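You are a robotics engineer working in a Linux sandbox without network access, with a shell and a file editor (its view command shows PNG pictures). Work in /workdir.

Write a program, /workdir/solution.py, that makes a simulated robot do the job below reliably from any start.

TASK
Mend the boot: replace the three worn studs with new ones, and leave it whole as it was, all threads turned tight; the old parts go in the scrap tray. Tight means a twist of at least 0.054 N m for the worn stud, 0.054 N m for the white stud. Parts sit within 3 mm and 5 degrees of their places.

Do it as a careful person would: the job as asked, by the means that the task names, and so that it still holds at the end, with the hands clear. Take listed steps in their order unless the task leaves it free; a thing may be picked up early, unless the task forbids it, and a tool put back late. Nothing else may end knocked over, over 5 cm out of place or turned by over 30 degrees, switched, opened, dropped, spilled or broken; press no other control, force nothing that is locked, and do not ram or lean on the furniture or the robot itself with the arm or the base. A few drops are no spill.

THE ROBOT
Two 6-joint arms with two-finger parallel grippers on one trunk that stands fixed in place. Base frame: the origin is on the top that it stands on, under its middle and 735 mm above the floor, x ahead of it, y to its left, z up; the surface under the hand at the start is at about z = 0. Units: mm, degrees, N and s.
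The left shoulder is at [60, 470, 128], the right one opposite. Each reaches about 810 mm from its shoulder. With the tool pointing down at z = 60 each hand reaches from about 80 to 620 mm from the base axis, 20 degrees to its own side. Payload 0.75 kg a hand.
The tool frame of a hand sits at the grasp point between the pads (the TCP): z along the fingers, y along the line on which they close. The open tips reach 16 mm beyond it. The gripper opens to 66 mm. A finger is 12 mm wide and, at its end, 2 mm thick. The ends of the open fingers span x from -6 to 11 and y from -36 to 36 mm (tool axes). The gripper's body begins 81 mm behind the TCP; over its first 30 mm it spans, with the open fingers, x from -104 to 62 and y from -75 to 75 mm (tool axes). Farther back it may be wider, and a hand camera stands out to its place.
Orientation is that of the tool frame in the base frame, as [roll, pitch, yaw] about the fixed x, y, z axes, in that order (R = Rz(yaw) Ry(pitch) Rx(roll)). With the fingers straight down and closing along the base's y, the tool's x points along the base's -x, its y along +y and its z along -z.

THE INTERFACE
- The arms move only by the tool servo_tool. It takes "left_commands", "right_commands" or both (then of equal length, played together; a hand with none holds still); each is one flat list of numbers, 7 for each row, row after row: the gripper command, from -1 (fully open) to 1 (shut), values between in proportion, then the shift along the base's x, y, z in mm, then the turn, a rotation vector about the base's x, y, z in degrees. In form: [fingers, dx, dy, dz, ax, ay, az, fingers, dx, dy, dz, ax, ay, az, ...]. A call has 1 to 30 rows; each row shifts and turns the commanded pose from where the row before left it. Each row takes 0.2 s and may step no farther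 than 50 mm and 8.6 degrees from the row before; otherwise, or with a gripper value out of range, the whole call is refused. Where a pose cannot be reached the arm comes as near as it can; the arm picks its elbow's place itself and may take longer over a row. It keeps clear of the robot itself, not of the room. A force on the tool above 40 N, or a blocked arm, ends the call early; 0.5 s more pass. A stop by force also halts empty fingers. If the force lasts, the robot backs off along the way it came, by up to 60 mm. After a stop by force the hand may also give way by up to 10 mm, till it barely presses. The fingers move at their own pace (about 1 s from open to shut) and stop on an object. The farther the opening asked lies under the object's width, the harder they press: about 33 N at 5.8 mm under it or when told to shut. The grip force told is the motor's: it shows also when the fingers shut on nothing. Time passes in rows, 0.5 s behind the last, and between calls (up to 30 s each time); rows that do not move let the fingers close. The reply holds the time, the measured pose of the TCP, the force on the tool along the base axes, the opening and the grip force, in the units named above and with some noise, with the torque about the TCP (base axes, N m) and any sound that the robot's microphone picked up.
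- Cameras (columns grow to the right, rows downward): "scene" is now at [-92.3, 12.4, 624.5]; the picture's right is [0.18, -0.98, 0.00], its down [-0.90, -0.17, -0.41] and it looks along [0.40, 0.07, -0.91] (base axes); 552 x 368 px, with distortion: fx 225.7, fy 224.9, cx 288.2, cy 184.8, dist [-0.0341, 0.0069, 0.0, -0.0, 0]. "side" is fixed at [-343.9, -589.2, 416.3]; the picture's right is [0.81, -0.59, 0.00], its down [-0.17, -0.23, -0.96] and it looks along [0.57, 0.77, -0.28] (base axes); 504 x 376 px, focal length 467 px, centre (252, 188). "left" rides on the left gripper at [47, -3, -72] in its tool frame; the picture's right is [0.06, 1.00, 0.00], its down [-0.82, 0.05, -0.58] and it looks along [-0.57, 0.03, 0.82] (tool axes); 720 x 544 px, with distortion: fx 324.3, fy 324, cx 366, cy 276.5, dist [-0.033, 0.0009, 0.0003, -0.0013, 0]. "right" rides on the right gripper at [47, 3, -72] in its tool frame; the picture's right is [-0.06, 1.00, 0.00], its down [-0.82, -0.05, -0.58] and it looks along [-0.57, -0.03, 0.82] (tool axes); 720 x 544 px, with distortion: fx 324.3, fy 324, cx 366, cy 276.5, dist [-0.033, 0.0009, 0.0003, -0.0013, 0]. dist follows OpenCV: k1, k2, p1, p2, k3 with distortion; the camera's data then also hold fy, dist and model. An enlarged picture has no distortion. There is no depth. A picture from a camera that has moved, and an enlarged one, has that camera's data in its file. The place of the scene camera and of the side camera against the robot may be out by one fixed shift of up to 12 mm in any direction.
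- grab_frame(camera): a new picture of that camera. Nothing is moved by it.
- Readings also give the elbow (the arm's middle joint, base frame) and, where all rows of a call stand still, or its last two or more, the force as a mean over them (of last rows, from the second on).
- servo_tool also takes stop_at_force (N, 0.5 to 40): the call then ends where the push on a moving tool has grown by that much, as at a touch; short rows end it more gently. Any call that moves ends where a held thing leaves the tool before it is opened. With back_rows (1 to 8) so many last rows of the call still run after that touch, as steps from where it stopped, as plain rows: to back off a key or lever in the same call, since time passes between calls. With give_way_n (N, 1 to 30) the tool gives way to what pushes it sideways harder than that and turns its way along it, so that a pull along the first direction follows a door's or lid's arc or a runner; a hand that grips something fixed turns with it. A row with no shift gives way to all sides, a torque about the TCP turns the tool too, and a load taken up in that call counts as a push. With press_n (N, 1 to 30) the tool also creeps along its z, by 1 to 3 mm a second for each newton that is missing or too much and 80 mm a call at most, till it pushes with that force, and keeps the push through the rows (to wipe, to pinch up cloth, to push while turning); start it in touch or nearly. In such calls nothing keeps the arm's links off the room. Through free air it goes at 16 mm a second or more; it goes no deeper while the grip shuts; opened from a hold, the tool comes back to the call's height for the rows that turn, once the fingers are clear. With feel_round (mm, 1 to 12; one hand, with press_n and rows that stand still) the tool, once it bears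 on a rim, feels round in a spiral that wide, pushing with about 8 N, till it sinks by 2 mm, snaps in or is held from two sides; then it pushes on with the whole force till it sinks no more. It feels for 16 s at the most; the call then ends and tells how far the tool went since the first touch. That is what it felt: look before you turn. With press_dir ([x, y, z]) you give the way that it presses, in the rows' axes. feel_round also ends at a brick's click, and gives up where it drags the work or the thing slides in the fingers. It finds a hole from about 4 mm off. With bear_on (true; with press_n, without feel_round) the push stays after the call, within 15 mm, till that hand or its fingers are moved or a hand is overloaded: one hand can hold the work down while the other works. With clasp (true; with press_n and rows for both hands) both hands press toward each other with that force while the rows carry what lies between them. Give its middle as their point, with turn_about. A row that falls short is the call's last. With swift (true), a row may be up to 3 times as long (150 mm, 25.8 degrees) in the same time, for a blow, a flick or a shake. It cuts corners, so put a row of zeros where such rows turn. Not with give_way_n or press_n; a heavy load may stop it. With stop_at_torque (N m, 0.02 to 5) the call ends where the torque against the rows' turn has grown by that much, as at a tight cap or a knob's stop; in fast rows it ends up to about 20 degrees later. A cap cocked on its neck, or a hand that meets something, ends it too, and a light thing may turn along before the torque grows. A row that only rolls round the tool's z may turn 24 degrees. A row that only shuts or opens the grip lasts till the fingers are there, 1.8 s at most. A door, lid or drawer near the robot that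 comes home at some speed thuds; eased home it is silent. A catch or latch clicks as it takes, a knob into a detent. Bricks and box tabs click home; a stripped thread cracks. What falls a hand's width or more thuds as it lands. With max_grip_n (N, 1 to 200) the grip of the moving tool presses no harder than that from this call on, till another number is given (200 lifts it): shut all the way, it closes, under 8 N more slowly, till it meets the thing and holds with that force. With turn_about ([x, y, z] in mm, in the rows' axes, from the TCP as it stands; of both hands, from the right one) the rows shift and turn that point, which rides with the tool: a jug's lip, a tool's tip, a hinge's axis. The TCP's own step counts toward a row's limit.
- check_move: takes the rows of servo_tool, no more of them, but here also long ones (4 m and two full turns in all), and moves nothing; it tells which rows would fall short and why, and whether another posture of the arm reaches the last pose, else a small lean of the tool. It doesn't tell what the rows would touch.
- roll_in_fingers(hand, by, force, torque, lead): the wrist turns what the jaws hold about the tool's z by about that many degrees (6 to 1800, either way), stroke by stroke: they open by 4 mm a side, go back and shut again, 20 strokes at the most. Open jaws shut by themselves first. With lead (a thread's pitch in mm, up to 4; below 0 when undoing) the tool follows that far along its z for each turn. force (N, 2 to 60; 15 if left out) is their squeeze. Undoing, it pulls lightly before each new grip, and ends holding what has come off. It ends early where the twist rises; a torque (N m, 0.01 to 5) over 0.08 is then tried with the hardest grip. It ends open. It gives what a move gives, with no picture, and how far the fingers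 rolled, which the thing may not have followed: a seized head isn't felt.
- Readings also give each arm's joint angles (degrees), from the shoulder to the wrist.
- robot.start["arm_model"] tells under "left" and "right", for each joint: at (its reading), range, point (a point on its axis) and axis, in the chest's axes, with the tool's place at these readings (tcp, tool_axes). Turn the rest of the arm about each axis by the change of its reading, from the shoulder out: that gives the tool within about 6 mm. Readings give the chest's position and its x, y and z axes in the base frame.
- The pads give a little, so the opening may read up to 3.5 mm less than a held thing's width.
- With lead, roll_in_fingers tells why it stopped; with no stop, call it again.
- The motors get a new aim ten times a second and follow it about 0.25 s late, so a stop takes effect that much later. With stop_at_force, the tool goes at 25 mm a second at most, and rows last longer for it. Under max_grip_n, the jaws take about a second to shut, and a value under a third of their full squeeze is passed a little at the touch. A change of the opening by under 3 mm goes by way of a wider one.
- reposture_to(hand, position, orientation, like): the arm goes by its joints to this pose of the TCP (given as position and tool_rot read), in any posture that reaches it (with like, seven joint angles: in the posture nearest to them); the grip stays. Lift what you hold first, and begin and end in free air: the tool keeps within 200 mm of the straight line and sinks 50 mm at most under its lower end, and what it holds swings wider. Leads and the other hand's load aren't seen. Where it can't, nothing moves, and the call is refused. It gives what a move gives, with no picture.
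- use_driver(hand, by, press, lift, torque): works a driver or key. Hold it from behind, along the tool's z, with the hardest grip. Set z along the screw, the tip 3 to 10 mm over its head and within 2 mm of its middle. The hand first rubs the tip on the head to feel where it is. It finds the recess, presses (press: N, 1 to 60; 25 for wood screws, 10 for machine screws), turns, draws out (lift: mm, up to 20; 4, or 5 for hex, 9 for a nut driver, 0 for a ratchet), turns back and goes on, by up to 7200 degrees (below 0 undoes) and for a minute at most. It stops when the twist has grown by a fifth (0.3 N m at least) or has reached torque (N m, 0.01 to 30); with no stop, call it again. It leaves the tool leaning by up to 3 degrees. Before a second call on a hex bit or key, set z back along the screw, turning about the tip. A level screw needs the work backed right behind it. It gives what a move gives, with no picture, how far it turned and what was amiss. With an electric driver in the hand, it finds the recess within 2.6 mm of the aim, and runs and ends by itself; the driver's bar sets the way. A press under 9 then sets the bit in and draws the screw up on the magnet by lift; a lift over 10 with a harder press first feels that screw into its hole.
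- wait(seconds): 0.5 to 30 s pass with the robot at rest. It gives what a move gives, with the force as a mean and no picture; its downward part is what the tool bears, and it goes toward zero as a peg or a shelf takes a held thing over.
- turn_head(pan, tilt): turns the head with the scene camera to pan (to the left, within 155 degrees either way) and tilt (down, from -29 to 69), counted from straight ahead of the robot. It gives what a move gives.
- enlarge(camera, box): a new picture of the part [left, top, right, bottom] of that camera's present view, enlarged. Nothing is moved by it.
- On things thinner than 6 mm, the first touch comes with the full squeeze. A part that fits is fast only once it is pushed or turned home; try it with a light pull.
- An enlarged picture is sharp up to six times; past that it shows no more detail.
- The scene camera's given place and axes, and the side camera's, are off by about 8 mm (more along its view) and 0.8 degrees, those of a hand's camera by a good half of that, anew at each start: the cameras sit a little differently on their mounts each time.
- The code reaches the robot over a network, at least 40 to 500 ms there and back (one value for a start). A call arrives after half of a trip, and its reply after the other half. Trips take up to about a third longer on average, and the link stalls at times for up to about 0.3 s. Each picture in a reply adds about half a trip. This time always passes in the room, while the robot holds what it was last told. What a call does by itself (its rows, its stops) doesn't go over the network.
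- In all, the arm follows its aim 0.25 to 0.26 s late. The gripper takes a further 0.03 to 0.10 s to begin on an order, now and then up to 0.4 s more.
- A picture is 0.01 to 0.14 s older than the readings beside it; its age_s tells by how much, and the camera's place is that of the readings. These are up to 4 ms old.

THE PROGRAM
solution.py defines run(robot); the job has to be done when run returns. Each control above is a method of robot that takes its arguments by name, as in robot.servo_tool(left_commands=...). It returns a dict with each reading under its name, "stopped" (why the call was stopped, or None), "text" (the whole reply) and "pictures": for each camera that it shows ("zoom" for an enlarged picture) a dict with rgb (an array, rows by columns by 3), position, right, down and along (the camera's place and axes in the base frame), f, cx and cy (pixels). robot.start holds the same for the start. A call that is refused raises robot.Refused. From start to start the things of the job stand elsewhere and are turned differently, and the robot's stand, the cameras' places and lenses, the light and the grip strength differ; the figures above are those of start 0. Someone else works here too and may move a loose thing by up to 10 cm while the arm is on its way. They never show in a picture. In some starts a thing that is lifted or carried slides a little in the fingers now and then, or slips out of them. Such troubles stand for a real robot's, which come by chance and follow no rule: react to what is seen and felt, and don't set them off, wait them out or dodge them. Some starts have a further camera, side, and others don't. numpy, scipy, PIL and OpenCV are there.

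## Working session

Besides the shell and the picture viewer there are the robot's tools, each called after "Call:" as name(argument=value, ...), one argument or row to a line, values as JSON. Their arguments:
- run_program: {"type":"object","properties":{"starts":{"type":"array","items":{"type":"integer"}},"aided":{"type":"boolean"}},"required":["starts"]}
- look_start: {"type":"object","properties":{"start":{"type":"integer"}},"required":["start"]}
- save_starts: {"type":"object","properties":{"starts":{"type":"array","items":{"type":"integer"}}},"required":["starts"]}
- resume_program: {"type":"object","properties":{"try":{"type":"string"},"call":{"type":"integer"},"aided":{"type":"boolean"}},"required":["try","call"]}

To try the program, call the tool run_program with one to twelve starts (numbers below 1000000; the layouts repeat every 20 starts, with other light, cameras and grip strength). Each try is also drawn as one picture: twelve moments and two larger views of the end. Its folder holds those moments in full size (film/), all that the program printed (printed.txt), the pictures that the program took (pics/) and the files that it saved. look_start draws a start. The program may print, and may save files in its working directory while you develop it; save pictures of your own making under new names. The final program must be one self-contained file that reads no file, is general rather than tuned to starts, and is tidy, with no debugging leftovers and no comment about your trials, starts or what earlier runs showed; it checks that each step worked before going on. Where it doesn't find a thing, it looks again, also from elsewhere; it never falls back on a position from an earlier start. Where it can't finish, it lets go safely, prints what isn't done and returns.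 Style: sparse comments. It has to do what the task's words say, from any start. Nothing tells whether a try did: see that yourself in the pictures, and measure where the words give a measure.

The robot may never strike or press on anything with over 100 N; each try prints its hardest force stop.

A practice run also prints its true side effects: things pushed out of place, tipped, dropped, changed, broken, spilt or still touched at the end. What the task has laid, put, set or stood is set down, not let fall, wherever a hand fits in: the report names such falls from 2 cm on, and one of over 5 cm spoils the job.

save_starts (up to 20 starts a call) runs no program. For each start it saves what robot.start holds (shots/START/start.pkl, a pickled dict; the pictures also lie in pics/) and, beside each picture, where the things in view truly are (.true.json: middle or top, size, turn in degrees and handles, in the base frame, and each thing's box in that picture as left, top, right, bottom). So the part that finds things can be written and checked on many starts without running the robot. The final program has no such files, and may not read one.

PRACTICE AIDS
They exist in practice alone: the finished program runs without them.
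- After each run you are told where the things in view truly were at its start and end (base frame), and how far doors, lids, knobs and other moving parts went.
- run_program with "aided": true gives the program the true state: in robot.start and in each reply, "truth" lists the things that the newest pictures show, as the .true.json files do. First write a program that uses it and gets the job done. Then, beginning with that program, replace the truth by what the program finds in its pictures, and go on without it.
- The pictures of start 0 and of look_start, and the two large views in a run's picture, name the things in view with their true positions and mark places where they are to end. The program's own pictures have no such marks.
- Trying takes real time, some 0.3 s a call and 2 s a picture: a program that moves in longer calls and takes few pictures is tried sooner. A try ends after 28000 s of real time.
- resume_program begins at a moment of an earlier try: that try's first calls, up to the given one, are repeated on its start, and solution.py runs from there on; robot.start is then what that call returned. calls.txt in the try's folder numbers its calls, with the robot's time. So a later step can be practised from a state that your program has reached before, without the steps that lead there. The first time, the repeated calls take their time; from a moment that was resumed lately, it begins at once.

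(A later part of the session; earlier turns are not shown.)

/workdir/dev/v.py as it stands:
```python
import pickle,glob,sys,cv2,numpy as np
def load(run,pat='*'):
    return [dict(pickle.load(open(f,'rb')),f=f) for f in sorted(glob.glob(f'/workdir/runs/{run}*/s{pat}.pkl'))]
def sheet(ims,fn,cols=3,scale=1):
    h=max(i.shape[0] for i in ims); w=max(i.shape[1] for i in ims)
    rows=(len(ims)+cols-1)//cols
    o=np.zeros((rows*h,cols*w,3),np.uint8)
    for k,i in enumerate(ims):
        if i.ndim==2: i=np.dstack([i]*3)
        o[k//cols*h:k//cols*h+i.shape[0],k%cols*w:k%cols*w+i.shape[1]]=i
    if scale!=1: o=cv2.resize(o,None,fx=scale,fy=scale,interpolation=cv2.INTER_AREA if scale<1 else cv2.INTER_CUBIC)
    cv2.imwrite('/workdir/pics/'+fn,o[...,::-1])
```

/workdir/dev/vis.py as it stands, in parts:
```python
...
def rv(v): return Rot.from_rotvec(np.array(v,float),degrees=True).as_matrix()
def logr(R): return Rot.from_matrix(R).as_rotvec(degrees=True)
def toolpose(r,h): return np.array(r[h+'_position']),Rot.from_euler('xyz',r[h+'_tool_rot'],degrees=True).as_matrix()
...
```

```bash
cd /workdir/dev; cat > kin.py <<'EOF'
from vis import *
import pickle
class Kin:
    def __init__(s,m,chest):
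        k=[0,1,3,4,5,6]; s.q0=np.array(m['at'])[k]; s.P=np.array(m['point'])[k]+chest; s.A=np.array(m['axis'])[k]; s.A/=np.linalg.norm(s.A,axis=1)[:,None]
        s.t=np.array(m['tcp'])+chest; s.R=Rot.from_matrix(np.array(m['tool_axes']).T).as_matrix()
    def fk(s,q):
        R=np.eye(3); t=np.zeros(3); ax=[];pt=[]
        for a,p,d in zip(s.A,s.P,q-s.q0):
            ax.append(R@a); pt.append(R@p+t); Q=rv(a*d); t=t+R@(p-Q@p); R=R@Q
        p=R@s.t+t; ax=np.array(ax)
        return p,R@s.R,np.r_[np.cross(ax,p-np.array(pt)).T*np.pi/180,ax.T]
    def ik(s,p,R,q):
        for _ in range(20):
            a,B,J=s.fk(q); q=q+np.linalg.solve(J,np.r_[p-a,logr(R@B.T)])
        return q
if __name__=='__main__':
  for st in (3,4,5):
    am,ch,L=pickle.load(open(f'../runs/006_start{st}/log.pkl','rb'))
    for h in('left','right'):
        K=Kin(am[h],np.array(ch)); E=[];T=[];FE=[]
        for hh,(cp,cR),r in L:
            if hh!=h: continue
            q=np.array(r[h+'_joint angles'])[[0,1,3,4,5,6]]; p,R=toolpose(r,h); FE.append(K.fk(q)[0]-p)
            qm=K.ik(p,R,q); qc=K.ik(cp,cR,q); J=K.fk(qm)[2]
            E.append(qc-qm); T.append(J[:3].T@np.array(r[h+'_wrist_force'])*180/np.pi/1000+J[3:].T@np.array(r[h+'_torque']))
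        E=np.array(E);T=np.array(T)
        print(st,h,'fkerr',np.abs(FE).max(0))
        for sl in (slice(0,22),slice(22,44)):
            e,t=E[sl],T[sl]
            f=[np.polyfit(t[:,j],e[:,j],1) for j in range(6)]
            print('  e',np.percentile(e,8,0),np.percentile(e,92,0),'tau',np.percentile(t,8,0),np.percentile(t,92,0)); print('     slope',np.array(f)[:,0],'off',np.array(f)[:,1],'res',np.array([np.std(e[:,j]-np.polyval(f[j],t[:,j])) for j in range(6)]))
        if st==3 and h=='left': print(np.c_[E,T][:14])
EOF
python3 kin.py
```

```text
3 left fkerr [0.67 0.58 0.63]
  e [ 0.23 -1.77 -0.79 -1.26 -0.98 -0.18] [ 0.46  0.4   0.9  -0.62  0.2   0.22] tau [-0.4  -1.23 -3.82 -0.15 -3.33 -0.04] [0.26 1.78 3.43 0.14 2.75 0.05]
     slope [-0.01  0.66 -0.16 -0.94  0.09 -3.09] off [ 0.35 -0.81  0.   -0.93 -0.34  0.05] res [0.09 0.33 0.39 0.22 0.32 0.13]
  e [ 0.61 -0.8  -0.17 -1.37 -1.19  0.53] [ 1.01  0.53  1.05 -0.72 -0.43  1.11] tau [-0.17 -0.43 -2.42 -0.1  -1.47 -0.04] [0.26 0.57 2.28 0.13 0.99 0.03]
     slope [-0.38  0.54 -0.24 -0.    0.15 -3.7 ] off [ 0.8  -0.17  0.41 -1.03 -0.78  0.81] res [0.15 0.52 0.15 0.24 0.23 0.18]
[[ 0.39  0.09 -0.28 -0.94 -0.38 -0.24  0.16 -0.03  1.17 -0.03  1.43  0.05]
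 [ 0.32 -1.53  0.54 -0.68 -0.65 -0.17  0.13 -1.04 -3.71  0.07 -3.16  0.03]
 [ 0.33 -0.99 -0.48 -0.88  0.18  0.18 -0.54  0.12 -2.38 -0.17 -2.55 -0.01]
 [ 0.38  0.66 -1.18 -0.97  0.45 -0.16  0.3   1.8   3.56  0.17  2.63 -0.03]
 [ 0.18 -0.95  0.85 -0.65 -1.09  0.09 -0.34 -1.24 -2.74 -0.17 -2.09  0.05]
 [ 0.33  0.29 -0.56 -0.81 -0.06  0.23 -0.14  1.4   3.28 -0.12  2.67 -0.  ]
 [ 0.45 -0.05  0.03 -1.16 -0.38  0.02  0.14  1.67  3.23  0.13  2.59 -0.03]
 [ 0.33 -1.78  0.84 -0.56 -0.68 -0.1  -0.09 -1.26 -3.91 -0.01 -3.51  0.02]
 [ 0.5  -1.77  1.   -1.26 -0.96  0.08 -0.68 -1.16 -3.85 -0.12 -3.31  0.01]
 [ 0.38 -0.08 -0.11 -1.34 -0.32  0.13 -0.03  1.31  2.9   0.03  2.25 -0.04]
 [ 0.15 -0.08 -0.09 -0.46 -0.28  0.19 -0.21  1.82  3.36 -0.14  2.75  0.02]
 [ 0.43 -1.9   1.23 -0.87 -1.03 -0.13 -0.03 -1.13 -3.72 -0.03 -3.16  0.05]
 [ 0.27  0.1  -0.27 -1.04 -0.31  0.21  0.16  1.78  3.45  0.1   2.74 -0.03]
 [ 0.27 -1.61  0.75 -0.92 -0.77 -0.15  0.07 -0.99 -3.45 -0.01 -2.88  0.02]]
3 right fkerr [0.55 0.65 0.79]
  e [ 0.25 -1.72 -0.65 -1.22 -1.19 -0.38] [ 0.46  0.45  1.53 -0.61  0.1   0.25] tau [-0.33 -1.15 -3.66 -0.17 -3.27 -0.04] [0.17 2.03 3.4  0.09 2.79 0.04]
     slope [-0.09  0.55 -0.21 -0.72  0.14 -4.27] off [ 0.36 -0.78  0.33 -0.95 -0.53 -0.08] res [0.08 0.52 0.54 0.22 0.33 0.23]
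  e [ 0.51 -0.51 -0.2  -1.41 -1.25  0.42] [ 0.98  0.71  0.96 -0.73 -0.51  1.16] tau [-0.16 -0.4  -2.23 -0.14 -1.29 -0.03] [0.24 0.92 2.26 0.2  1.11 0.03]
     slope [-0.14  0.01 -0.25 -0.81  0.05 -3.86] off [ 0.72  0.06  0.39 -1.06 -0.85  0.72] res [0.19 0.47 0.13 0.22 0.27 0.24]
4 left fkerr [0.45 0.45 0.71]
  e [ 0.21 -1.45 -1.27 -1.23 -0.78 -0.27] [ 0.54  0.66  0.57 -0.62  0.3   0.25] tau [-0.38 -1.36 -4.07 -0.11 -3.41 -0.04] [0.37 1.88 3.65 0.18 2.9  0.05]
     slope [-0.    0.6  -0.19 -0.64  0.09 -3.52] off [ 0.38 -0.53 -0.37 -0.89 -0.22 -0.01] res [0.13 0.33 0.31 0.21 0.29 0.19]
  e [ 0.53 -0.6  -0.59 -1.38 -1.18  0.47] [ 1.13  0.69  0.95 -0.63 -0.33  1.07] tau [-0.18 -0.54 -2.48 -0.12 -1.51 -0.03] [0.28 0.65 2.44 0.21 1.04 0.01]
     slope [-0.37  0.48 -0.27 -0.55  0.17 -5.22] off [ 0.8   0.01  0.25 -0.99 -0.75  0.7 ] res [0.24 0.49 0.19 0.26 0.25 0.19]
4 right fkerr [0.52 0.66 0.76]
  e [ 0.22 -1.69 -1.34 -1.3  -0.92 -0.25] [ 0.53  0.81  0.96 -0.58  0.35  0.34] tau [-0.28 -1.2  -3.6  -0.19 -3.13 -0.04] [0.31 1.64 3.18 0.2  2.56 0.04]
     slope [ 0.08  0.66 -0.25 -1.61  0.15 -1.47] off [ 0.39 -0.59 -0.16 -0.91 -0.24  0.04] res [0.1  0.6  0.36 0.16 0.23 0.24]
  e [ 0.55 -0.55 -0.2  -1.29 -0.99  0.36] [ 1.    0.56  0.74 -0.77 -0.43  1.14] tau [-0.14 -0.25 -2.26 -0.16 -1.38 -0.03] [0.21 0.97 1.94 0.18 0.98 0.03]
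     slope [-0.64 -0.22 -0.22 -0.68  0.03 -4.14] off [ 0.81  0.05  0.22 -0.99 -0.72  0.77] res [0.13 0.44 0.14 0.2  0.23 0.25]
5 left fkerr [0.53 0.64 0.68]
  e [ 0.21 -1.54 -1.41 -1.15 -0.94 -0.1 ] [ 0.56  0.81  0.82 -0.62  0.43  0.41] tau [-0.34 -0.87 -3.32 -0.17 -2.99 -0.04] [0.36 1.25 2.89 0.12 2.5  0.03]
     slope [-0.12  0.85 -0.17 -0.5   0.11 -4.97] off [ 0.38 -0.64 -0.33 -0.89 -0.25  0.15] res [0.13 0.53 0.73 0.18 0.44 0.15]
  e [ 0.49 -0.66 -0.13 -1.36 -1.39  0.4 ] [ 1.14  0.77  1.13 -0.63 -0.64  1.31] tau [-0.18 -0.34 -2.15 -0.19 -1.43 -0.02] [0.24 0.36 1.93 0.2  0.93 0.02]
     slope [ 0.01  0.11 -0.24 -1.04  0.16 -5.03] off [ 0.8   0.08  0.36 -1.03 -0.95  0.86] res [0.27 0.57 0.27 0.23 0.28 0.32]
5 right fkerr [0.56 0.49 0.86]
  e [-0.03 -1.81 -1.83 -1.18 -1.21 -0.38] [ 0.52  1.08  1.42 -0.49  0.77  0.32] tau [-0.27 -1.17 -3.6  -0.11 -3.12 -0.03] [0.17 1.87 3.09 0.09 2.48 0.05]
     slope [-0.07  0.63 -0.24 -1.64  0.17 -1.88] off [ 0.3  -0.75  0.08 -0.87 -0.43 -0.07] res [0.19 0.76 0.94 0.21 0.52 0.24]
  e [ 0.34 -0.67 -0.28 -1.28 -1.35  0.28] [ 0.94  0.82  0.93 -0.56 -0.46  1.1 ] tau [-0.14 -0.28 -1.91 -0.17 -1.2  -0.02] [0.17 1.02 2.22 0.12 1.04 0.03]
     slope [-0.86 -0.26 -0.26 -1.33  0.06 -3.82] off [ 0.62  0.11  0.33 -0.97 -0.9   0.63] res [0.22 0.57 0.17 0.2  0.35 0.28]
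```

```bash
cd /workdir/dev; cat > k2.py <<'EOF'
from kin import *
for st in (3,4,5):
    am,ch,L=pickle.load(open(f'../runs/006_start{st}/log.pkl','rb'))
    for h in('left','right'):
        K=Kin(am[h],np.array(ch)); E=[];T=[];Q=[]
        for hh,(cp,cR),r in L:
            if hh!=h: continue
            q=np.array(r[h+'_joint angles'])[[0,1,3,4,5,6]]; p,R=toolpose(r,h)
            qm=K.ik(p,R,q); qc=K.ik(cp,cR,q); J=K.fk(qm)[2]
            F=np.array(r[h+'_wrist_force']); Tq=np.array(r[h+'_torque'])
            Jw=J[:3]*180/np.pi+np.cross(J[3:].T,-199.8*R[:,2]).T
            E.append(qc-qm); T.append(Jw.T@F/1000+J[3:].T@Tq); Q.append(qm)
        E=np.array(E);T=np.array(T);Q=np.array(Q)
        for sl in (slice(0,22),slice(22,44)):
            e,t=E[sl],T[sl]
            f=[np.polyfit(t[:,j],e[:,j],1) for j in range(6)]
            print(st,h,'tau',np.percentile(t,8,0),np.percentile(t,92,0),'slope',np.array(f)[:,0],'res',np.array([np.std(e[:,j]-np.polyval(f[j],t[:,j])) for j in range(6)]))
        if st==3 and h=='left':
            dq=np.diff(Q,axis=0,prepend=Q[:1])
            for j in (1,2,4):
                o=np.argsort(dq[1:22,j])+1; print(j); print(np.c_[dq[o,j],E[o,j],T[o,j]].T)
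EOF
python3 k2.py
```

```text
3 left tau [-0.38 -1.38 -0.43 -0.08 -0.19 -0.04] [0.22 2.61 0.63 0.08 0.19 0.05] slope [ 0.01 -0.48 -1.37 -2.32 -1.73 -3.09] res [0.09 0.28 0.34 0.18 0.3  0.13]
3 left tau [-0.18 -0.75 -1.02 -0.07 -0.19 -0.04] [0.25 1.49 1.2  0.09 0.2  0.03] slope [-0.38 -0.57 -0.53 -2.87 -1.36 -3.71] res [0.15 0.17 0.13 0.13 0.13 0.18]
1
[[-5.41 -4.11 -2.65 -2.4  -1.81 -1.34 -0.77 -0.23 -0.23 -0.14 -0.06  0.2   0.47  0.69  0.98  1.14  1.63  1.71  2.09  3.08  4.77]
 [-1.54 -1.9  -1.61 -1.77 -1.53 -1.61 -1.23 -1.43 -0.99 -1.78 -0.08 -0.95  0.28  0.29  0.66  0.32 -0.05  0.56  0.1  -0.08  0.27]
 [ 2.07  2.18  2.05  2.34  2.27  2.58  2.02  2.83  2.66  2.42 -1.14  1.04 -1.34 -1.46 -1.04 -1.53 -1.1  -1.02 -1.13 -1.1  -1.11]]
2
[[-12.33  -6.74  -6.69  -5.27  -4.88  -4.12  -3.76  -2.5   -2.    -1.73   0.99   1.01   2.07   2.97   3.83   3.89   5.49   6.4    8.01  10.06  12.66]
 [ -0.72  -0.09  -0.27  -0.93  -1.18  -0.67   0.03  -0.56  -0.57  -0.11   0.85  -0.48  -0.1    0.84   1.     0.26   0.53   0.54   0.75   1.23   0.58]
 [  0.31   0.44   0.55   0.61   0.72   0.43   0.46   0.42   0.66   0.46  -0.46   0.16  -0.18  -0.22  -0.34  -0.13  -0.34  -0.39  -0.41  -0.41  -0.48]]
4
[[-8.92 -6.71 -5.1  -4.5  -3.32 -2.92 -2.59 -2.57 -1.33 -0.74 -0.5  -0.16  2.25  2.29  2.74  2.84  2.88  4.07  4.13  4.99  7.62]
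 [-0.6  -1.03 -0.65 -0.63 -0.77 -0.96 -0.68 -1.09 -0.13 -0.25  0.18 -0.39 -0.32  0.01 -0.38 -0.28 -0.06 -0.31  0.25  0.45  0.04]
 [ 0.1   0.15  0.15  0.15  0.16  0.19  0.18  0.19  0.15  0.23 -0.01 -0.02 -0.2  -0.18 -0.18 -0.16 -0.19 -0.16 -0.12 -0.21 -0.11]]
3 right tau [-0.35 -1.54 -0.34 -0.08 -0.2  -0.04] [0.18 2.52 0.68 0.08 0.16 0.04] slope [-0.09 -0.52 -1.   -2.59 -1.95 -4.25] res [0.08 0.25 0.75 0.16 0.39 0.23]
3 right tau [-0.16 -0.56 -0.85 -0.08 -0.21 -0.03] [0.23 1.45 1.32 0.09 0.19 0.03] slope [-0.12 -0.53 -0.49 -1.95 -1.39 -3.86] res [0.19 0.19 0.14 0.2  0.13 0.24]
4 left tau [-0.39 -1.59 -0.57 -0.09 -0.16 -0.04] [0.34 2.35 0.71 0.08 0.19 0.05] slope [-0.02 -0.5  -1.18 -2.35 -2.12 -3.52] res [0.13 0.25 0.36 0.16 0.26 0.19]
4 left tau [-0.17 -0.73 -1.02 -0.07 -0.19 -0.03] [0.32 1.57 1.3  0.08 0.17 0.01] slope [-0.41 -0.54 -0.59 -3.83 -1.57 -5.21] res [0.23 0.17 0.17 0.14 0.19 0.19]
4 right tau [-0.28 -1.49 -0.42 -0.1  -0.17 -0.04] [0.32 2.49 0.54 0.09 0.13 0.04] slope [ 0.09 -0.58 -1.36 -3.09 -2.27 -1.46] res [0.1  0.29 0.59 0.13 0.35 0.24]
4 right tau [-0.14 -0.9  -0.79 -0.09 -0.17 -0.03] [0.23 1.78 1.03 0.1  0.16 0.03] slope [-0.61 -0.44 -0.46 -1.99 -1.31 -4.16] res [0.13 0.17 0.14 0.14 0.15 0.25]
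5 left tau [-0.32 -1.56 -0.33 -0.1  -0.18 -0.04] [0.33 2.65 0.44 0.08 0.2  0.03] slope [-0.13 -0.48 -1.15 -2.01 -1.79 -4.96] res [0.13 0.37 0.82 0.13 0.44 0.15]
5 left tau [-0.16 -0.78 -0.86 -0.11 -0.19 -0.02] [0.23 1.63 0.91 0.1  0.18 0.02] slope [-0.07 -0.52 -0.57 -2.65 -1.68 -5.01] res [0.27 0.21 0.26 0.16 0.16 0.32]
5 right tau [-0.27 -1.31 -0.3  -0.1  -0.24 -0.03] [0.23 2.36 0.63 0.09 0.24 0.05] slope [-0.03 -0.62 -1.14 -2.67 -1.94 -1.84] res [0.19 0.48 1.07 0.12 0.56 0.24]
5 right tau [-0.15 -0.59 -0.69 -0.1  -0.27 -0.02] [0.16 1.53 1.21 0.09 0.25 0.03] slope [-0.91 -0.63 -0.52 -2.75 -1.45 -3.83] res [0.21 0.24 0.2  0.14 0.14 0.28]
```

```bash
cd /workdir/dev; cat > core.py <<'EOF'
import cv2
import numpy as np
from scipy.ndimage import map_coordinates
from scipy.spatial.transform import Rotation

UP = np.array([0.0, 0.0, 1.0])
DOWN = np.diag([-1.0, 1.0, -1.0])

# The hand: mm and degrees, joints from the shoulder out.
FULL_OPENING = 66.0
TIP = 16.0
DEAD_BAND = np.array([0.10, 0.70, 0.42, 0.22, 0.28, 0.15])

# The parts: mm, heights from the seat that a stud is screwed down on.
FLATS, HEX_HEIGHT, SHANK = 16.4, 8.6, 5.0
CONES = {"new": (7.8, 4.4, 18.0), "worn": (7.7, 6.8, 11.6)}
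SOLE_HEIGHT = 134.0
SOLE_SEATS = [(-23, -90), (29, -90), (-29, -32), (29, -32), (-21.5, 98), (21.5, 98)]


def turn(vector):
    return Rotation.from_rotvec(np.array(vector, float), degrees=True).as_matrix()


def turn_of(matrix):
    return Rotation.from_matrix(matrix).as_rotvec(degrees=True)


def norm(v):
    return np.linalg.norm(v, axis=-1)


class Camera:
    def __init__(self, picture, place=None, axes=None):
        self.picture = picture
        if place is None:
            place = np.array(picture["position"], float)
            axes = Rotation.from_matrix(np.c_[picture["right"], picture["down"], picture["along"]]).as_matrix()
        self.place, self.axes = place, axes
        self.focal = np.array([picture["f"], picture.get("fy", picture["f"])], float)
        self.centre = np.array([picture["cx"], picture["cy"]], float) - 0.5
        self.dist = np.array(picture.get("dist", np.zeros(5)), float)

    def moved(self, step, pivot):
        spin = turn(step[3:])
        return Camera(self.picture, pivot + spin @ (self.place - pivot) + step[:3], spin @ self.axes)

    def pixels(self, points):
        local = (np.asarray(points, float) - self.place) @ self.axes
        depth = np.maximum(local[..., 2], 1.0)
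        x, y = local[..., 0] / depth, local[..., 1] / depth
        r2 = np.minimum(x * x + y * y, 4.0)
        k1, k2, p1, p2 = self.dist[:4]
        radial = 1 + k1 * r2 + k2 * r2 * r2
        bent = [x * radial + 2 * p1 * x * y + p2 * (r2 + 2 * x * x), y * radial + p1 * (r2 + 2 * y * y) + 2 * p2 * x * y]
        return np.stack(bent, -1) * self.focal + self.centre


def sample(image, pixels):
    return map_coordinates(image, [pixels[..., 1], pixels[..., 0]], order=1, mode="nearest")


def find_edges(image, pixels, normals, reach):
    """Offset and steepness of the steepest fall of the image along each normal."""
    steps = np.arange(-reach - 1, reach + 1.01, 0.5)
    line = pixels[:, None] + normals[:, None] * steps[:, None]
    across = (normals[:, ::-1] * [-1, 1])[:, None]
    profile = sum(sample(image, line + across * k) for k in (-1, 0, 1)) / 3
    fall = (profile[:, :-4] - profile[:, 4:]) / 2
    best = np.clip(fall.argmax(1), 1, fall.shape[1] - 2)
    before, peak, after = (fall[np.arange(len(best)), best + k] for k in (-1, 0, 1))
    fraction = np.clip((before - after) / (2 * np.minimum(before - 2 * peak + after, -1e-6)), -1, 1)
    return steps[2:-2][best] + 0.5 * fraction, np.where(peak >= np.maximum(before, after), peak, 0)


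def solve(residuals, start, spread, scale):
    """Robust least squares with a prior of the given spread round zero."""
    x = np.array(start, float)
    for _ in range(4):
        r = residuals(x)
        jacobian = np.array([(residuals(x + d) - r) / 1e-3 for d in np.eye(len(x)) * 1e-3]).T
        weighted = jacobian.T / (1 + (r / scale) ** 2)
        x -= np.linalg.solve(weighted @ jacobian + np.diag(spread ** -2.0), weighted @ r + x / spread ** 2)
    return x


def ring(radius, height, count, start=0.0):
    angle = np.radians(start) + np.arange(count) * 2 * np.pi / count
    return np.c_[radius * np.cos(angle), radius * np.sin(angle), np.full(count, height)]


def stud_solids(kind, yaw):
    foot, top, height = CONES[kind]
    corner = FLATS / np.sqrt(3)
    return [np.r_[ring(corner, 0, 6, yaw), ring(corner, HEX_HEIGHT, 6, yaw)],
            np.r_[ring(foot, HEX_HEIGHT, 16), ring(top, height, 16)]]


def within(polygon, pixels, margin):
    side = np.roll(polygon, -1, 0) - polygon
    outward = side[:, ::-1] * [1, -1] / np.maximum(norm(side), 1e-6)[:, None]
    return (((pixels[:, None] - polygon) * outward).sum(2) < margin).all(1)


def silhouette(camera, solids, gap=2.5):
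    """Points on the outline of a union of convex solids, with their outward normals in the picture."""
    hulls = [s[cv2.convexHull(camera.pixels(s).astype(np.float32), returnPoints=False).ravel()] for s in solids]
    polygons = [camera.pixels(h) for h in hulls]
    points, normals = [], []
    for k, (hull, polygon) in enumerate(zip(hulls, polygons)):
        side = np.roll(polygon, -1, 0) - polygon
        run = np.r_[0, np.cumsum(norm(side))]
        at = np.arange(gap / 2, run[-1], max(gap, run[-1] / 200))
        i = np.searchsorted(run, at) - 1
        share = ((at - run[i]) / norm(side)[i])[:, None]
        free = np.ones(len(at), bool)
        for other in polygons[:k] + polygons[k + 1:]:
            free &= ~within(other, polygon[i] + side[i] * share, 0.5)
        points.append((hull[i] + (np.roll(hull, -1, 0) - hull)[i] * share)[free])
        normals.append((side[i, ::-1] * [1, -1] / norm(side)[i, None])[free])
    return np.vstack(points), np.vstack(normals)


def warm_light(rgb):
    """A grey picture in which both white and brown studs stand out from the dark sole."""
    red, blue = rgb[..., 0].astype(np.float32), rgb[..., 2].astype(np.float32)
    return cv2.GaussianBlur(10 * np.sqrt(red + 1.5 * np.maximum(red - blue, 0)), (0, 0), 0.7)


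def finger_edges(camera, opening):
    """Points on the fingers' straight outer edges in the tool frame, with normals that point into the fingers."""
    lines = [((9.1, 0, TIP), (-1.0, 0, TIP), 8, -1), ((-1.0, 0, TIP), (-17.2, 4.5, TIP - 45), 20, -1),
             ((9.1, 1, TIP), (14.8, 13.5, TIP - 28), 20, 1)]
    points, normals = [], []
    for side in (-1, 1):
        for a, b, count, inward in lines:
            line = (np.linspace(a, b, count + 4)[2:-2] + [0, opening / 2 - 0.1, 0]) * [1, side, 1]
            along = np.diff(camera.pixels(line[[0, -1]]), axis=0)[0]
            points.append(line)
            normals += [along[::-1] * [-1, 1] / norm(along) * inward * side] * count
    return np.vstack(points), np.array(normals)


def finger_mask(camera, opening):
    mask = np.zeros(camera.picture["rgb"].shape[:2], np.uint8)
    shape = np.array([(9, 0, 16), (-1, 0, 16), (-23, 6, -45), (-23, 80, -45), (16, 80, -18), (16, 16, -18), (9, 1.2, 16)])
    for side in (-1, 1):
        corners = camera.pixels((shape + [0, opening / 2, 0]) * [1, side, 1])
        cv2.fillPoly(mask, [np.int32(np.clip(corners, -5000, 5000))], 1)
    return cv2.dilate(mask, np.ones((9, 9), np.uint8))


def in_view(mask, pixels):
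    limit = np.array(mask.shape[::-1]) - 1
    at = np.int32(np.clip(pixels, 0, limit))
    return ((pixels > 4) & (pixels < limit - 4)).all(-1) & (mask[at[..., 1], at[..., 0]] == 0)


class Seat:
    def __init__(self, place, kind, yaw):
        self.place, self.kind, self.yaw = np.array(place, float), kind, yaw
        self.rise = 0.0

    def solids(self):
        if self.kind is None:
            return []
        return [s + self.place + UP * self.rise for s in stud_solids(self.kind, self.yaw)]


def outlines(camera, seats):
    parts = [silhouette(camera, s.solids()) for s in seats if s.solids()]
    return np.vstack([p for p, _ in parts]), np.vstack([n for _, n in parts])


def search_pose(camera, seats, image, mask, pivot):
    blurred = cv2.GaussianBlur(image, (0, 0), 2.5)
    slope = np.dstack([cv2.Sobel(blurred, -1, 1, 0), cv2.Sobel(blurred, -1, 0, 1)]) / 8
    slope *= ((1 - mask) / (norm(slope) + 1))[..., None]
    slope[[0, -1]] = slope[:, [0, -1]] = 0
    shifts = np.stack(np.meshgrid(*[np.arange(-90, 91, 3)] * 2), -1).reshape(-1, 1, 2)
    best = (-1.0,)
    for roll in range(-10, 11, 2):
        for rise in (-10, 0, 10):
            trial = camera.moved(np.array([0, 0, rise, 0, 0, roll]), pivot)
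            points, normals = (a[::3] for a in outlines(trial, seats))
            pixels = trial.pixels(points) + shifts
            at = np.int32(np.clip(pixels + 0.5, 0, np.array(mask.shape[::-1]) - 1))
            score = -(slope[at[..., 1], at[..., 0]] * normals).sum(2).mean(1)
            if score.max() > best[0]:
                best = (score.max(), points, pixels[score.argmax()])
    _, points, pixels = best
    return solve(lambda x: 0.1 * (camera.moved(x, pivot).pixels(points) - pixels).ravel(), np.zeros(6), np.array([10, 10, 10, 4, 4, 4.0]), 10)


def refine_pose(camera, seats, image, mask, pivot, step, spread, reaches=(10, 6, 4, 3, 2, 2)):
    for reach in reaches:
        trial = camera.moved(step, pivot)
        points, normals = outlines(trial, seats)
        seen = in_view(mask, trial.pixels(points))
        points, normals = points[seen], normals[seen]
        offset, steepness = find_edges(image, trial.pixels(points), normals, reach)
        edge, weight = trial.pixels(points) + normals * offset[:, None], np.clip(steepness / 6, 0, 1)
        step = solve(lambda x: ((camera.moved(x, pivot).pixels(points) - edge) * normals).sum(1) * weight, step, spread, max(0.5, reach / 4))
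    return step, int(((abs(offset) < 1) & (weight > 0.4)).sum()), len(offset)


class Hand:
    def __init__(self, robot, side):
        self.robot, self.side, self.state = robot, side, robot.start
        model, real = robot.start["arm_model"][side], [0, 1, 3, 4, 5, 6]
        chest = np.array(robot.start["chest position"], float)
        self.home, self.range = np.array(model["at"])[real], np.array(model["range"])[real]
        self.points, self.axes = np.array(model["point"])[real] + chest, np.array(model["axis"])[real]
        self.axes /= norm(self.axes)[:, None]
        self.home_pose = np.array(model["tcp"]) + chest, Rotation.from_matrix(np.array(model["tool_axes"]).T).as_matrix()
        camera, (place, axes) = Camera(robot.start["pictures"][side]), self.reading()
        self.mount = axes.T @ (camera.place - place), axes.T @ camera.axes
        self.shift, self.spin = np.zeros(3), np.eye(3)
        self.band = DEAD_BAND.copy()
        self.grip = -1.0

    def read(self, name):
        return np.array(self.state[f"{self.side}_{name}"], float)

    def reading(self):
        return self.read("position"), Rotation.from_euler("xyz", self.read("tool_rot"), degrees=True).as_matrix()

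    def joints(self):
        return self.read("joint angles")[[0, 1, 3, 4, 5, 6]]

    def pose(self):
        place, axes = self.reading()
        return place + self.shift, self.spin @ axes

    def forward(self, joints):
        spin, shift, axes, points = np.eye(3), np.zeros(3), [], []
        for axis, point, angle in zip(self.axes, self.points, joints - self.home):
            axes.append(spin @ axis)
            points.append(spin @ point + shift)
            step = turn(axis * angle)
            spin, shift = spin @ step, shift + spin @ (point - step @ point)
        place = spin @ self.home_pose[0] + shift
        jacobian = np.r_[np.radians(np.cross(axes, place - np.array(points))).T, np.array(axes).T]
        return place, spin @ self.home_pose[1], jacobian

    def call(self, control, **arguments):
        self.state = getattr(self.robot, control)(**arguments)
        return self.state

    def play(self, steps, **options):
        rows = [float(v) for step in steps for v in (self.grip, *step)]
        return self.call("servo_tool", **{f"{self.side}_commands": rows}, **options)

    def set_opening(self, opening, **options):
        self.grip = float(np.clip(1 - 2 * opening / FULL_OPENING, -1, 1))
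        return self.play(np.zeros((1, 6)), **options)

    def gap_to(self, place, axes):
        here, facing = self.pose()
        return np.r_[place - here, self.spin.T @ turn_of(axes @ facing.T)]

    def travel(self, place, axes, pace=35.0):
        gap = self.gap_to(place, axes)
        count = int(max(1, np.ceil(norm(gap[:3]) / pace), np.ceil(norm(gap[3:]) / 8.4)))
        self.play([gap / count] * count)

    def nudge(self, place, axes, pace=8.0):
        """A short straight move: the joints are led through their friction, then left free of it."""
        gap, jacobian = self.gap_to(place, axes), self.forward(self.joints())[2]
        wanted = np.linalg.solve(jacobian, gap)
        wanted[3:][abs(wanted[3:]) < 0.3] = 0
        wanted[:3] = np.linalg.solve(jacobian[:3, :3], gap[:3] - jacobian[:3, 3:] @ wanted[3:])
        wanted[:3][abs(wanted[:3]) * norm(jacobian[:3, :3].T) < 0.2] = 0
        gap, lead = jacobian @ wanted, jacobian @ (np.sign(wanted) * self.band)
        count = int(max(1, np.ceil(norm(gap[:3]) / pace), np.ceil(norm(gap[3:]) / 4)))
        before = self.gap_to(place, axes)
        self.play([lead + gap / count] + [gap / count] * (count - 1) + [np.zeros(6)] * 2 + [-lead])
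        return wanted, np.linalg.solve(jacobian, before - self.gap_to(place, axes))

    def settle(self, place, axes, tolerance=0.5, tries=8):
        for _ in range(tries):
            gap = self.gap_to(place, axes)
            if norm(gap[:3]) < tolerance and norm(gap[3:]) < 0.8:
                return True
            wanted, done = self.nudge(place, axes)
            print("   nudge", wanted, done, self.gap_to(place, axes))
        return False

    def snapshot(self):
        picture = self.robot.grab_frame(camera=self.side)["pictures"][self.side]
        return Camera(picture, *self.mount)

    def in_world(self, camera):
        place, axes = self.pose()
        return Camera(camera.picture, place + axes @ camera.place, axes @ camera.axes)

    def calibrate(self):
        camera = self.snapshot()
        image = cv2.GaussianBlur(camera.picture["rgb"][..., 0].astype(np.float32), (0, 0), 0.7)
        points, normals = finger_edges(camera, self.read("grip_width"))
        step = np.zeros(6)
        for reach in (25, 15, 8, 4, 3, 2):
            pixels = camera.moved(step, camera.place).pixels(points)
            offset, steepness = find_edges(image, pixels, normals, reach)
            edge, clear = pixels + normals * offset[:, None], steepness > 4
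            step = solve(lambda x: ((camera.moved(x, camera.place).pixels(points) - edge) * normals).sum(1) * clear, step, np.array([3, 3, 3, 0.1, 0.1, 0.1]), max(0.5, reach / 3))
        camera = camera.moved(step, camera.place)
        self.mount = camera.place, camera.axes
        print("mount", step, ((abs(offset) < 1) & clear).mean())

    def look(self, seats, wide=False):
        local = self.snapshot()
        camera, pivot = self.in_world(local), self.pose()[0]
        image, mask = warm_light(camera.picture["rgb"]), finger_mask(local, self.read("grip_width"))
        step = search_pose(camera, seats, image, mask, pivot) if wide else np.zeros(6)
        spread = np.array([10, 10, 10, 4, 4, 4.0]) if wide else np.array([2, 2, 2, 0.7, 0.7, 0.7])
        step, good, total = refine_pose(camera, seats, image, mask, pivot, step, spread)
        self.shift, self.spin = self.shift + step[:3], turn(step[3:]) @ self.spin
        print("look", self.side, step, good, total, "offset", self.shift, turn_of(self.spin))
        return camera.moved(step, pivot)
EOF
cat > dbg.py <<'EOF'
import pickle, numpy as np
np.set_printoptions(precision=2,suppress=True,linewidth=200)
def studs(r):
    return [(t['name'][:5],t['centre'],t['yaw'],t['tilt']) for t in r.get('truth',[]) if t['name'] in('worn stud','white stud')]
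def near(r,p,d=25):
    return [s for s in studs(r) if np.linalg.norm(np.array(s[1])[:2]-p[:2])<d]
def show(h,tag='',text=False):
    r=h.state; p,R=h.pose()
    print(tag,'t',r['time'],'p',p,'z',R[:,2],'q',h.joints(),'F',h.read('wrist_force'),'T',h.read('torque'),'w',h.read('grip_width'),h.read('grip_force'),r['stopped'],near(r,p))
    if text: print('    |',' | '.join(l for l in r['text'].split('\n') if not l.startswith(('left','right','chest','head','time'))))
def save(name,**o):
    hs=[v for v in o.values() if hasattr(v,'robot')]; rb=[h.robot for h in hs]
    for h in hs: h.robot=None
    pickle.dump(o,open(f'/workdir/dev/ck_{name}.pkl','wb'))
    for h,r in zip(hs,rb): h.robot=r
def restore(name,robot):
    o=pickle.load(open(f'/workdir/dev/ck_{name}.pkl','rb'))
    for h in o.values():
        if hasattr(h,'robot'): h.robot=robot; h.state=robot.start
    return o
EOF
cat > ../solution.py <<'EOF'
import sys; sys.path.insert(0,'/workdir/dev')
from core import *; from dbg import *
def run(robot):
    b=[t['centre'] for t in robot.start['truth'] if t['name']=='boot stand'][0]
    seats=[Seat((b[0]+x,b[1]+y,134),k,0) for (x,y),k in zip(SOLE_SEATS,['worn','new','new','worn','worn','new'])]
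    L,R=Hand(robot,'left'),Hand(robot,'right')
    R.travel([250,-300,300],DOWN)
    L.travel([380,400,260],DOWN); L.calibrate()
    L.travel([b[0]+20,b[1],260],DOWN); L.play(np.zeros((2,6))); L.look(seats,True)
    s=seats[3]; A=turn([0,0,-60])@DOWN
    L.travel(s.place+UP*55,A); L.settle(s.place+UP*55,A,1); L.look(seats); L.set_opening(30); L.settle(s.place+UP*40,A); L.look(seats); show(L)
    L.settle(s.place+UP*25,A); L.look(seats); 
    L.settle(s.place+UP*17.5,A); L.look(seats); show(L)
    save('a',L=L,R=R,seats=seats)
    L.set_opening(0,max_grip_n=15); show(L,'shut',1); L.look(seats)
    L.call('roll_in_fingers',hand='left',by=-1800,lead=-1.0,force=20); show(L,'roll',1); L.look(seats)
    L.play([[0,0,5,0,0,0]]*4); show(L,'up'); L.snapshot(); robot.enlarge(camera='left',box=[280,140,460,280])
EOF
```

```text
(no output)
```

Call:
run_program(
  starts=[1],
  aided=true,
)

```text
start 1: the program ran to its end; ended at 130 s after 51 calls; force stops 0; side effects: none; picture: runs/007_start1/film.png
truly, at the start (base frame, mm): white stud middle [197.0, -161.0, 31.0], turned -90.0 degrees; white stud middle [236.0, -48.0, 140.0], turned -90.0 degrees; white stud middle [178.0, 10.0, 140.0], turned -90.0 degrees; white stud middle [197.0, -208.0, 31.0], turned -90.0 degrees; white stud middle [197.0, -255.0, 31.0], turned -90.0 degrees; white stud middle [228.0, 140.0, 140.0], turned -90.0 degrees; worn stud middle [184.0, -48.0, 137.0], turned -90.0 degrees; worn stud middle [236.0, 10.0, 137.0], turned -90.0 degrees; worn stud middle [185.0, 140.0, 137.0], turned -90.0 degrees; scrap tray top [207.0, 287.0, 12.0], turned -87.0 degrees; boot stand middle [207.0, 42.0, 71.0], turned -90.0 degrees; stud block middle [197.0, -208.0, 16.0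], turned -90.0 degrees; stud leaflet middle [483.0, 66.0, 133.0], turned -80.0 degrees; red work board middle [207.0, 42.0, 4.0], turned -90.0 degrees; scrap tray middle [207.0, 287.0, 19.0], turned -87.0 degrees
truly, at the end (base frame, mm): white stud middle [197.0, -161.0, 31.0], turned -90.0 degrees; white stud middle [236.0, -48.0, 140.0], turned -90.0 degrees; white stud middle [178.0, 10.0, 140.0], turned -90.0 degrees; white stud middle [197.0, -208.0, 31.0], turned -90.0 degrees; white stud middle [197.0, -255.0, 31.0], turned -90.0 degrees; white stud middle [228.0, 140.0, 140.0], turned -90.0 degrees; worn stud middle [184.0, -48.0, 137.0], turned -90.0 degrees; worn stud middle [236.0, 10.0, 139.0], turned 54.0 degrees; worn stud middle [185.0, 140.0, 137.0], turned -90.0 degrees; scrap tray top [207.0, 287.0, 12.0], turned -87.0 degrees; boot stand middle [207.0, 42.0, 71.0], turned -90.0 degrees; red work board middle [207.0, 42.0, 4.0], turned -90.0 degrees; stud leaflet middle [483.0, 66.0, 133.0], turned -80.0 degrees; stud block middle [197.0, -208.0, 16.0], turned -90.0 degrees; scrap tray middle [207.0, 287.0, 19.0], turned -87.0 degrees
-0.01  0.23 -0.44 -0.02  0.01 -0.01] [-0.24  0.15  0.47 -0.24  0.1  -0.09]
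   nudge [ 0.   -0.09  0.05  0.    0.    0.  ] [-0.01  0.04 -0.08  0.01  0.14 -0.02] [-0.24 -0.05  0.37 -0.33  0.06 -0.09]
look left [ 0.   -0.14 -0.35  0.03 -0.03 -0.02] 156 203 offset [-1.95 -2.09  0.38] [-1.74  1.3   3.59]
   nudge [ 0.02 -0.27  1.74  0.   -1.78  0.  ] [ 0.04 -0.12  1.74 -0.05 -2.03 -0.18] [-0.35  0.89  1.32 -0.    0.26  0.23]
   nudge [ 0.   -0.29  0.23  0.    0.    0.  ] [ 0.   -0.34  0.42 -0.   -0.09  0.  ] [ 0.15 -0.41  0.62 -0.    0.26  0.23]
   nudge [ 0.    0.18 -0.41  0.    0.33  0.  ] [ 0.03  0.02 -0.11 -0.05  0.59  0.01] [ 0.85 -1.91  0.22 -0.49  0.13  0.23]
   nudge [ 0.    0.29 -0.53  0.    0.    0.  ] [-0.03  0.14 -0.75  0.04  0.01 -0.03] [-0.25  0.69 -2.48  0.09  0.31  0.23]
   nudge [0.   0.16 0.22 0.   0.   0.  ] [ 0.02  0.29  0.39  0.04 -0.28  0.03] [ 0.15  0.49  2.02 -0.27  0.13  0.23]
   nudge [-0.04 -0.28  0.08  0.    0.    0.  ] [-0.06 -0.32  0.27 -0.    0.05 -0.06] [ 0.15 -0.91  0.62 -0.27  0.13  0.23]
   nudge [ 0.    0.07 -0.23  0.    0.    0.  ] [-0.03  0.04 -0.52  0.05 -0.03 -0.03] [-0.65  0.99 -1.68  0.22  0.26  0.23]
   nudge [0.03 0.   0.32 0.   0.   0.  ] [ 0.15  0.03  0.32 -0.06  0.06  0.15] [ 0.85  0.09  0.22 -0.18  0.17  0.23]
look left [ 0.08 -0.07  0.1   0.04  0.1   0.09] 163 224 offset [-1.87 -2.16  0.49] [-1.69  1.39  3.68]
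 t 60.1 p [235.23   9.84 151.39] z [ 0.  0. -1.] q [69.7 28.6 63.9 -2.1 88.8  5.9] F [ 0.9 -0.3 -1.3] T [ 0.   -0.04  0.01] w 30.1 0.0 None [('worn ', [236.0, 10.0, 137.0], -90.0, 0)]
shut t 61.9 p [235.73   9.94 151.69] z [ 0.  0. -1.] q [69.7 28.5 63.8 -2.1 88.9  5.9] F [-0.4  1.7  0.9] T [-0.12  0.01 -0.04] w 15.4 12.7 None [('worn ', [236.0, 10.0, 137.0], -90.0, 0)]
    | 
look left [ 0.07  0.07 -0.17  0.32 -0.   -0.  ] 116 154 offset [-1.8  -2.1   0.32] [-1.37  1.38  3.68]
roll t 127.2 p [236.4   11.7  153.52] z [-0.    0.02 -1.  ] q [ 69.6  28.6  63.4  -2.3  89.7 148.6] F [-1.4  2.2 -1.9] T [-0.23  0.02 -0.02] w 25.0 0.0 None [('worn ', [236.0, 10.0, 139.0], 67.0, 0)]
    | fingers rolled: -515.0 | strokes: 6
look left [-0.1   0.6  -0.1  -0.26 -0.16 -0.01] 202 349 offset [-1.9  -1.49  0.22] [-1.64  1.23  3.66]
up t 129.1 p [236.8   12.01 168.22] z [ 0.    0.02 -1.  ] q [ 69.6  28.8  60.3  -2.3  92.8 148.6] F [ 1.2 -4.3  3. ] T [ 0.05  0.12 -0.01] w 0.0 12.4 stopped in row 4 (left hand): the held thing left the tool; the commanded pose is now the measured one [('worn ', [236.0, 10.0, 139.0], 54.0, 0)]
```

```bash
cd /workdir/runs/007_start1; cut -c1-200 printed.txt | head -36; ls pics | grep png | tr '\n' ' '; tail -8 calls.txt; python3 -c "
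import sys; sys.path.insert(0,'/workdir/dev')
from v import *
fs=sorted(glob.glob('pics/*left.png'))[-4:]
sheet([cv2.imread(f)[100:350,220:520,::-1] for f in fs],'a.png',4,1.3)"
```

```text
mount [ 5.21  0.53  3.33  0.09  0.   -0.15] 0.9166666666666666
look left [-1.4  -1.98  0.46 -1.74  1.35  3.04] 253 284 offset [-1.4  -1.98  0.46] [-1.74  1.35  3.04]
   nudge [ 0.35 -0.43  1.86 -0.67 -1.88  0.  ] [ 0.43 -0.17  2.76 -0.84 -2.89 -0.21] [-0.4   1.18  6.84 -0.18  0.11  0.07]
   nudge [ 0.   -0.32 -0.77  0.    0.97  0.  ] [ 0.01  0.06 -0.91 -0.07  1.16 -0.04] [-0.1   0.08  2.54 -0.5   0.07  0.08]
   nudge [ 0.   -0.27 -0.05  0.    0.    0.  ] [-0.02 -0.62  0.51  0.07 -0.19  0.1 ] [ 0.5  -1.32 -0.16 -0.18  0.11 -0.03]
   nudge [ 0.    0.25 -0.38  0.    0.    0.  ] [ 0.02  0.12 -0.71 -0.02  0.4   0.01] [ 0.3  -0.42 -2.86 -0.01  0.21 -0.03]
   nudge [ 0.    0.12  0.35  0.   -0.4   0.  ] [-0.02  0.19  0.54  0.14 -0.44  0.01] [ 0.5  -0.22  1.54 -0.23 -0.02 -0.03]
   nudge [-0.05 -0.09 -0.16  0.    0.    0.  ] [-0.   -0.17 -0.02  0.03 -0.42  0.02] [ 0.1   1.08  0.04  0.35  0.16 -0.03]
   nudge [-0.05  0.1  -0.17  0.    0.45  0.  ] [-0.05  0.03 -0.18 -0.02  0.85 -0.08] [ 0.5  -1.32 -0.66 -0.32 -0.07 -0.03]
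   nudge [ 0.    0.06  0.    0.   -0.4   0.  ] [ 0.01 -0.02  0.01 -0.04 -0.38  0.02] [-0.   -0.12 -0.76  0.04  0.12 -0.03]
look left [-0.28 -0.06  0.14 -0.05  0.02  0.41] 155 201 offset [-1.68 -2.04  0.6 ] [-1.79  1.36  3.46]
   nudge [ 0.   -0.2   3.43  0.   -3.02 -0.38] [-0.04 -0.18  3.66  0.   -3.49 -0.42] [-0.52  0.84  1.3   0.19  0.15  0.06]
   nudge [ 0.   -0.03 -0.19  0.    0.46  0.  ] [-0.01  0.03 -0.72  0.01  0.79 -0.03] [-0.42  0.54 -2.2   0.1   0.11  0.06]
   nudge [ 0.02 -0.07  0.54  0.   -0.34  0.  ] [ 0.05 -0.08  0.29 -0.02 -0.4   0.06] [-0.22  1.04 -1.4   0.28  0.2   0.06]
   nudge [ 0.   -0.03  0.31  0.    0.    0.  ] [ 0.02 -0.02  0.8  -0.02 -0.08  0.02] [ 0.68 -1.16  2.6  -0.4  -0.02  0.06]
   nudge [-0.03 -0.06 -0.41  0.    0.    0.  ] [ 0.    0.06 -1.1  -0.08  0.35 -0.01] [-0.42  1.14 -2.6   0.23  0.29  0.06]
   nudge [0.   0.07 0.39 0.   0.   0.  ] [ 0.01  0.14  0.89 -0.   -0.12  0.01] [ 0.48 -1.06  3.2  -0.62 -0.02  0.06]
   nudge [ 0.   -0.15 -0.38  0.    0.    0.  ] [-0.05 -0.24 -0.03  0.03 -0.33 -0.04] [-0.22 -0.16  1.   -0.04  0.15  0.06]
   nudge [ 0.03 -0.09 -0.04  0.    0.    0.  ] [-0.    0.06 -0.25 -0.    0.19 -0.01] [-0.32  0.04  0.2  -0.04  0.15  0.06]
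look left [-0.28  0.09  0.14  0.03 -0.03  0.15] 154 200 offset [-1.96 -1.95  0.73] [-1.77  1.32  3.61]
 t 36.5 p [236.04  10.05 173.93] z [ 0.  0. -1.] q [69.6 28.4 59.7 -2.1 93.   6. ] F [-0.4  1.7 -1.3] T [-0.04 -0.01  0.02] w 30.1 0.0 None [('worn ', [236.0, 10.0, 137.0], -90.0, 0)]
   nudge [ 0.   -0.11  3.04  0.   -2.92  0.  ] [-0.02 -0.21  3.12  0.02 -2.71 -0.02] [ 0.26 -1.05 -0.43 -0.24  0.1   0.01]
   nudge [ 0.    0.21 -0.27  0.    0.    0.  ] [ 0.   -0.03  0.01 -0.01 -0.08  0.  ] [ 0.16 -0.85 -0.63 -0.15  0.15  0.01]
   nudge [ 0.    0.2  -0.21  0.    0.    0.  ] [ 0.06 -0.   -0.02 -0.03 -0.27  0.07] [ 0.16  0.25 -0.73  0.12  0.28  0.01]
   nudge [-0.03  0.05  0.06  0.    0.    0.  ] [-0.06  0.14  0.01  0.03  0.15 -0.07] [-0.04 -0.35  0.47 -0.15  0.15  0.01]
   nudge [ 0.    0.   -0.09  0.    0.    0.  ] [ 0.02 -0.01 -0.39  0.03 -0.3   0.03] [-0.64  2.05 -1.63  0.52  0.37  0.01]
   nudge [0.   0.   0.3  0.   0.31 0.  ] [-0.02 -0.01  0.47  0.01  0.54  0.06] [ 0.46 -1.35  0.77 -0.42  0.01 -0.09]
   nudge [ 0.    0.14 -0.38  0.    0.    0.  ] [-0.01  0.23 -0.44 -0.02  0.01 -0.01] [-0.24  0.15  0.47 -0.24  0.1  -0.09]
   nudge [ 0.   -0.09  0.05  0.    0.    0.  ] [-0.01  0.04 -0.08  0.01  0.14 -0.02] [-0.24 -0.05  0.37 -0.33  0.06 -0.09]
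look left [ 0.   -0.14 -0.35  0.03 -0.03 -0.02] 156 203 offset [-1.95 -2.09  0.38] [-1.74  1.3   3.59]
   nudge [ 0.02 -0.27  1.74  0.   -1.78  0.  ] [ 0.04 -0.12  1.74 -0.05 -2.03 -0.18] [-0.35  0.89  1.32 -0.    0.26  0.23]
   nudge [ 0.   -0.29  0.23  0.    0.    0.  ] [ 0.   -0.34  0.42 -0.   -0.09  0.  ] [ 0.15 -0.41  0.62 -0.    0.26  0.23]
   nudge [ 0.    0.18 -0.41  0.    0.33  0.  ] [ 0.03  0.02 -0.11 -0.05  0.59  0.01] [ 0.85 -1.91  0.22 -0.49  0.13  0.23]
   nudge [ 0.    0.29 -0.53  0.    0.    0.  ] [-0.03  0.14 -0.75  0.04  0.01 -0.03] [-0.25  0.69 -2.48  0.09  0.31  0.23]
   nudge [0.   0.16 0.22 0.   0.   0.  ] [ 0.02  0.29  0.39  0.04 -0.28  0.03] [ 0.15  0.49  2.02 -0.27  0.13  0.23]
   nudge [-0.04 -0.28  0.08  0.    0.    0.  ] [-0.06 -0.32  0.27 -0.    0.05 -0.06] [ 0.15 -0.91  0.62 -0.27  0.13  0.23]
000_left.png 000_right.png 000_scene.png 000_side.png 003_left.png 007_left.png 019_left.png 032_left.png 043_left.png 054_left.png 056_left.png 059_left.png 061_left.png 062_zoom.png 44 60.2 s grab_frame
45 61.9 s servo_tool
46 62.0 s grab_frame
47 127.2 s roll_in_fingers
48 127.3 s grab_frame
49 129.1 s servo_tool
50 129.3 s grab_frame
51 129.5 s enlarge
```

View /workdir/pics/a.png

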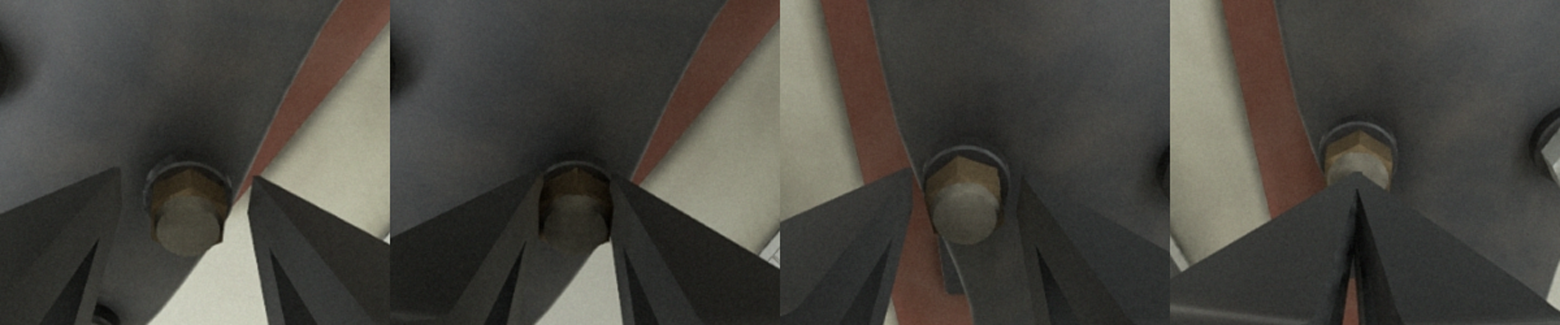

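```bash
cd /workdir; cat > solution.py <<'EOF'
import sys; sys.path.insert(0,'/workdir/dev')
from core import *; from dbg import *
def run(robot):
    o=restore('a',robot); L,R,seats=o['L'],o['R'],o['seats']
    for k in range(4):
        L.call('roll_in_fingers',hand='left',by=-1800,lead=-1.0,force=20); show(L,'roll',1); L.snapshot()
        if L.read('grip_force')>3: break
    L.grip=1
    L.play([[0,0,5,0,0,0]]*6); show(L,'up'); L.snapshot(); robot.enlarge(camera='left',box=[280,140,460,280])
    robot.enlarge(camera='side',box=[230,150,350,240])
EOF
```

```text
(no output)
```

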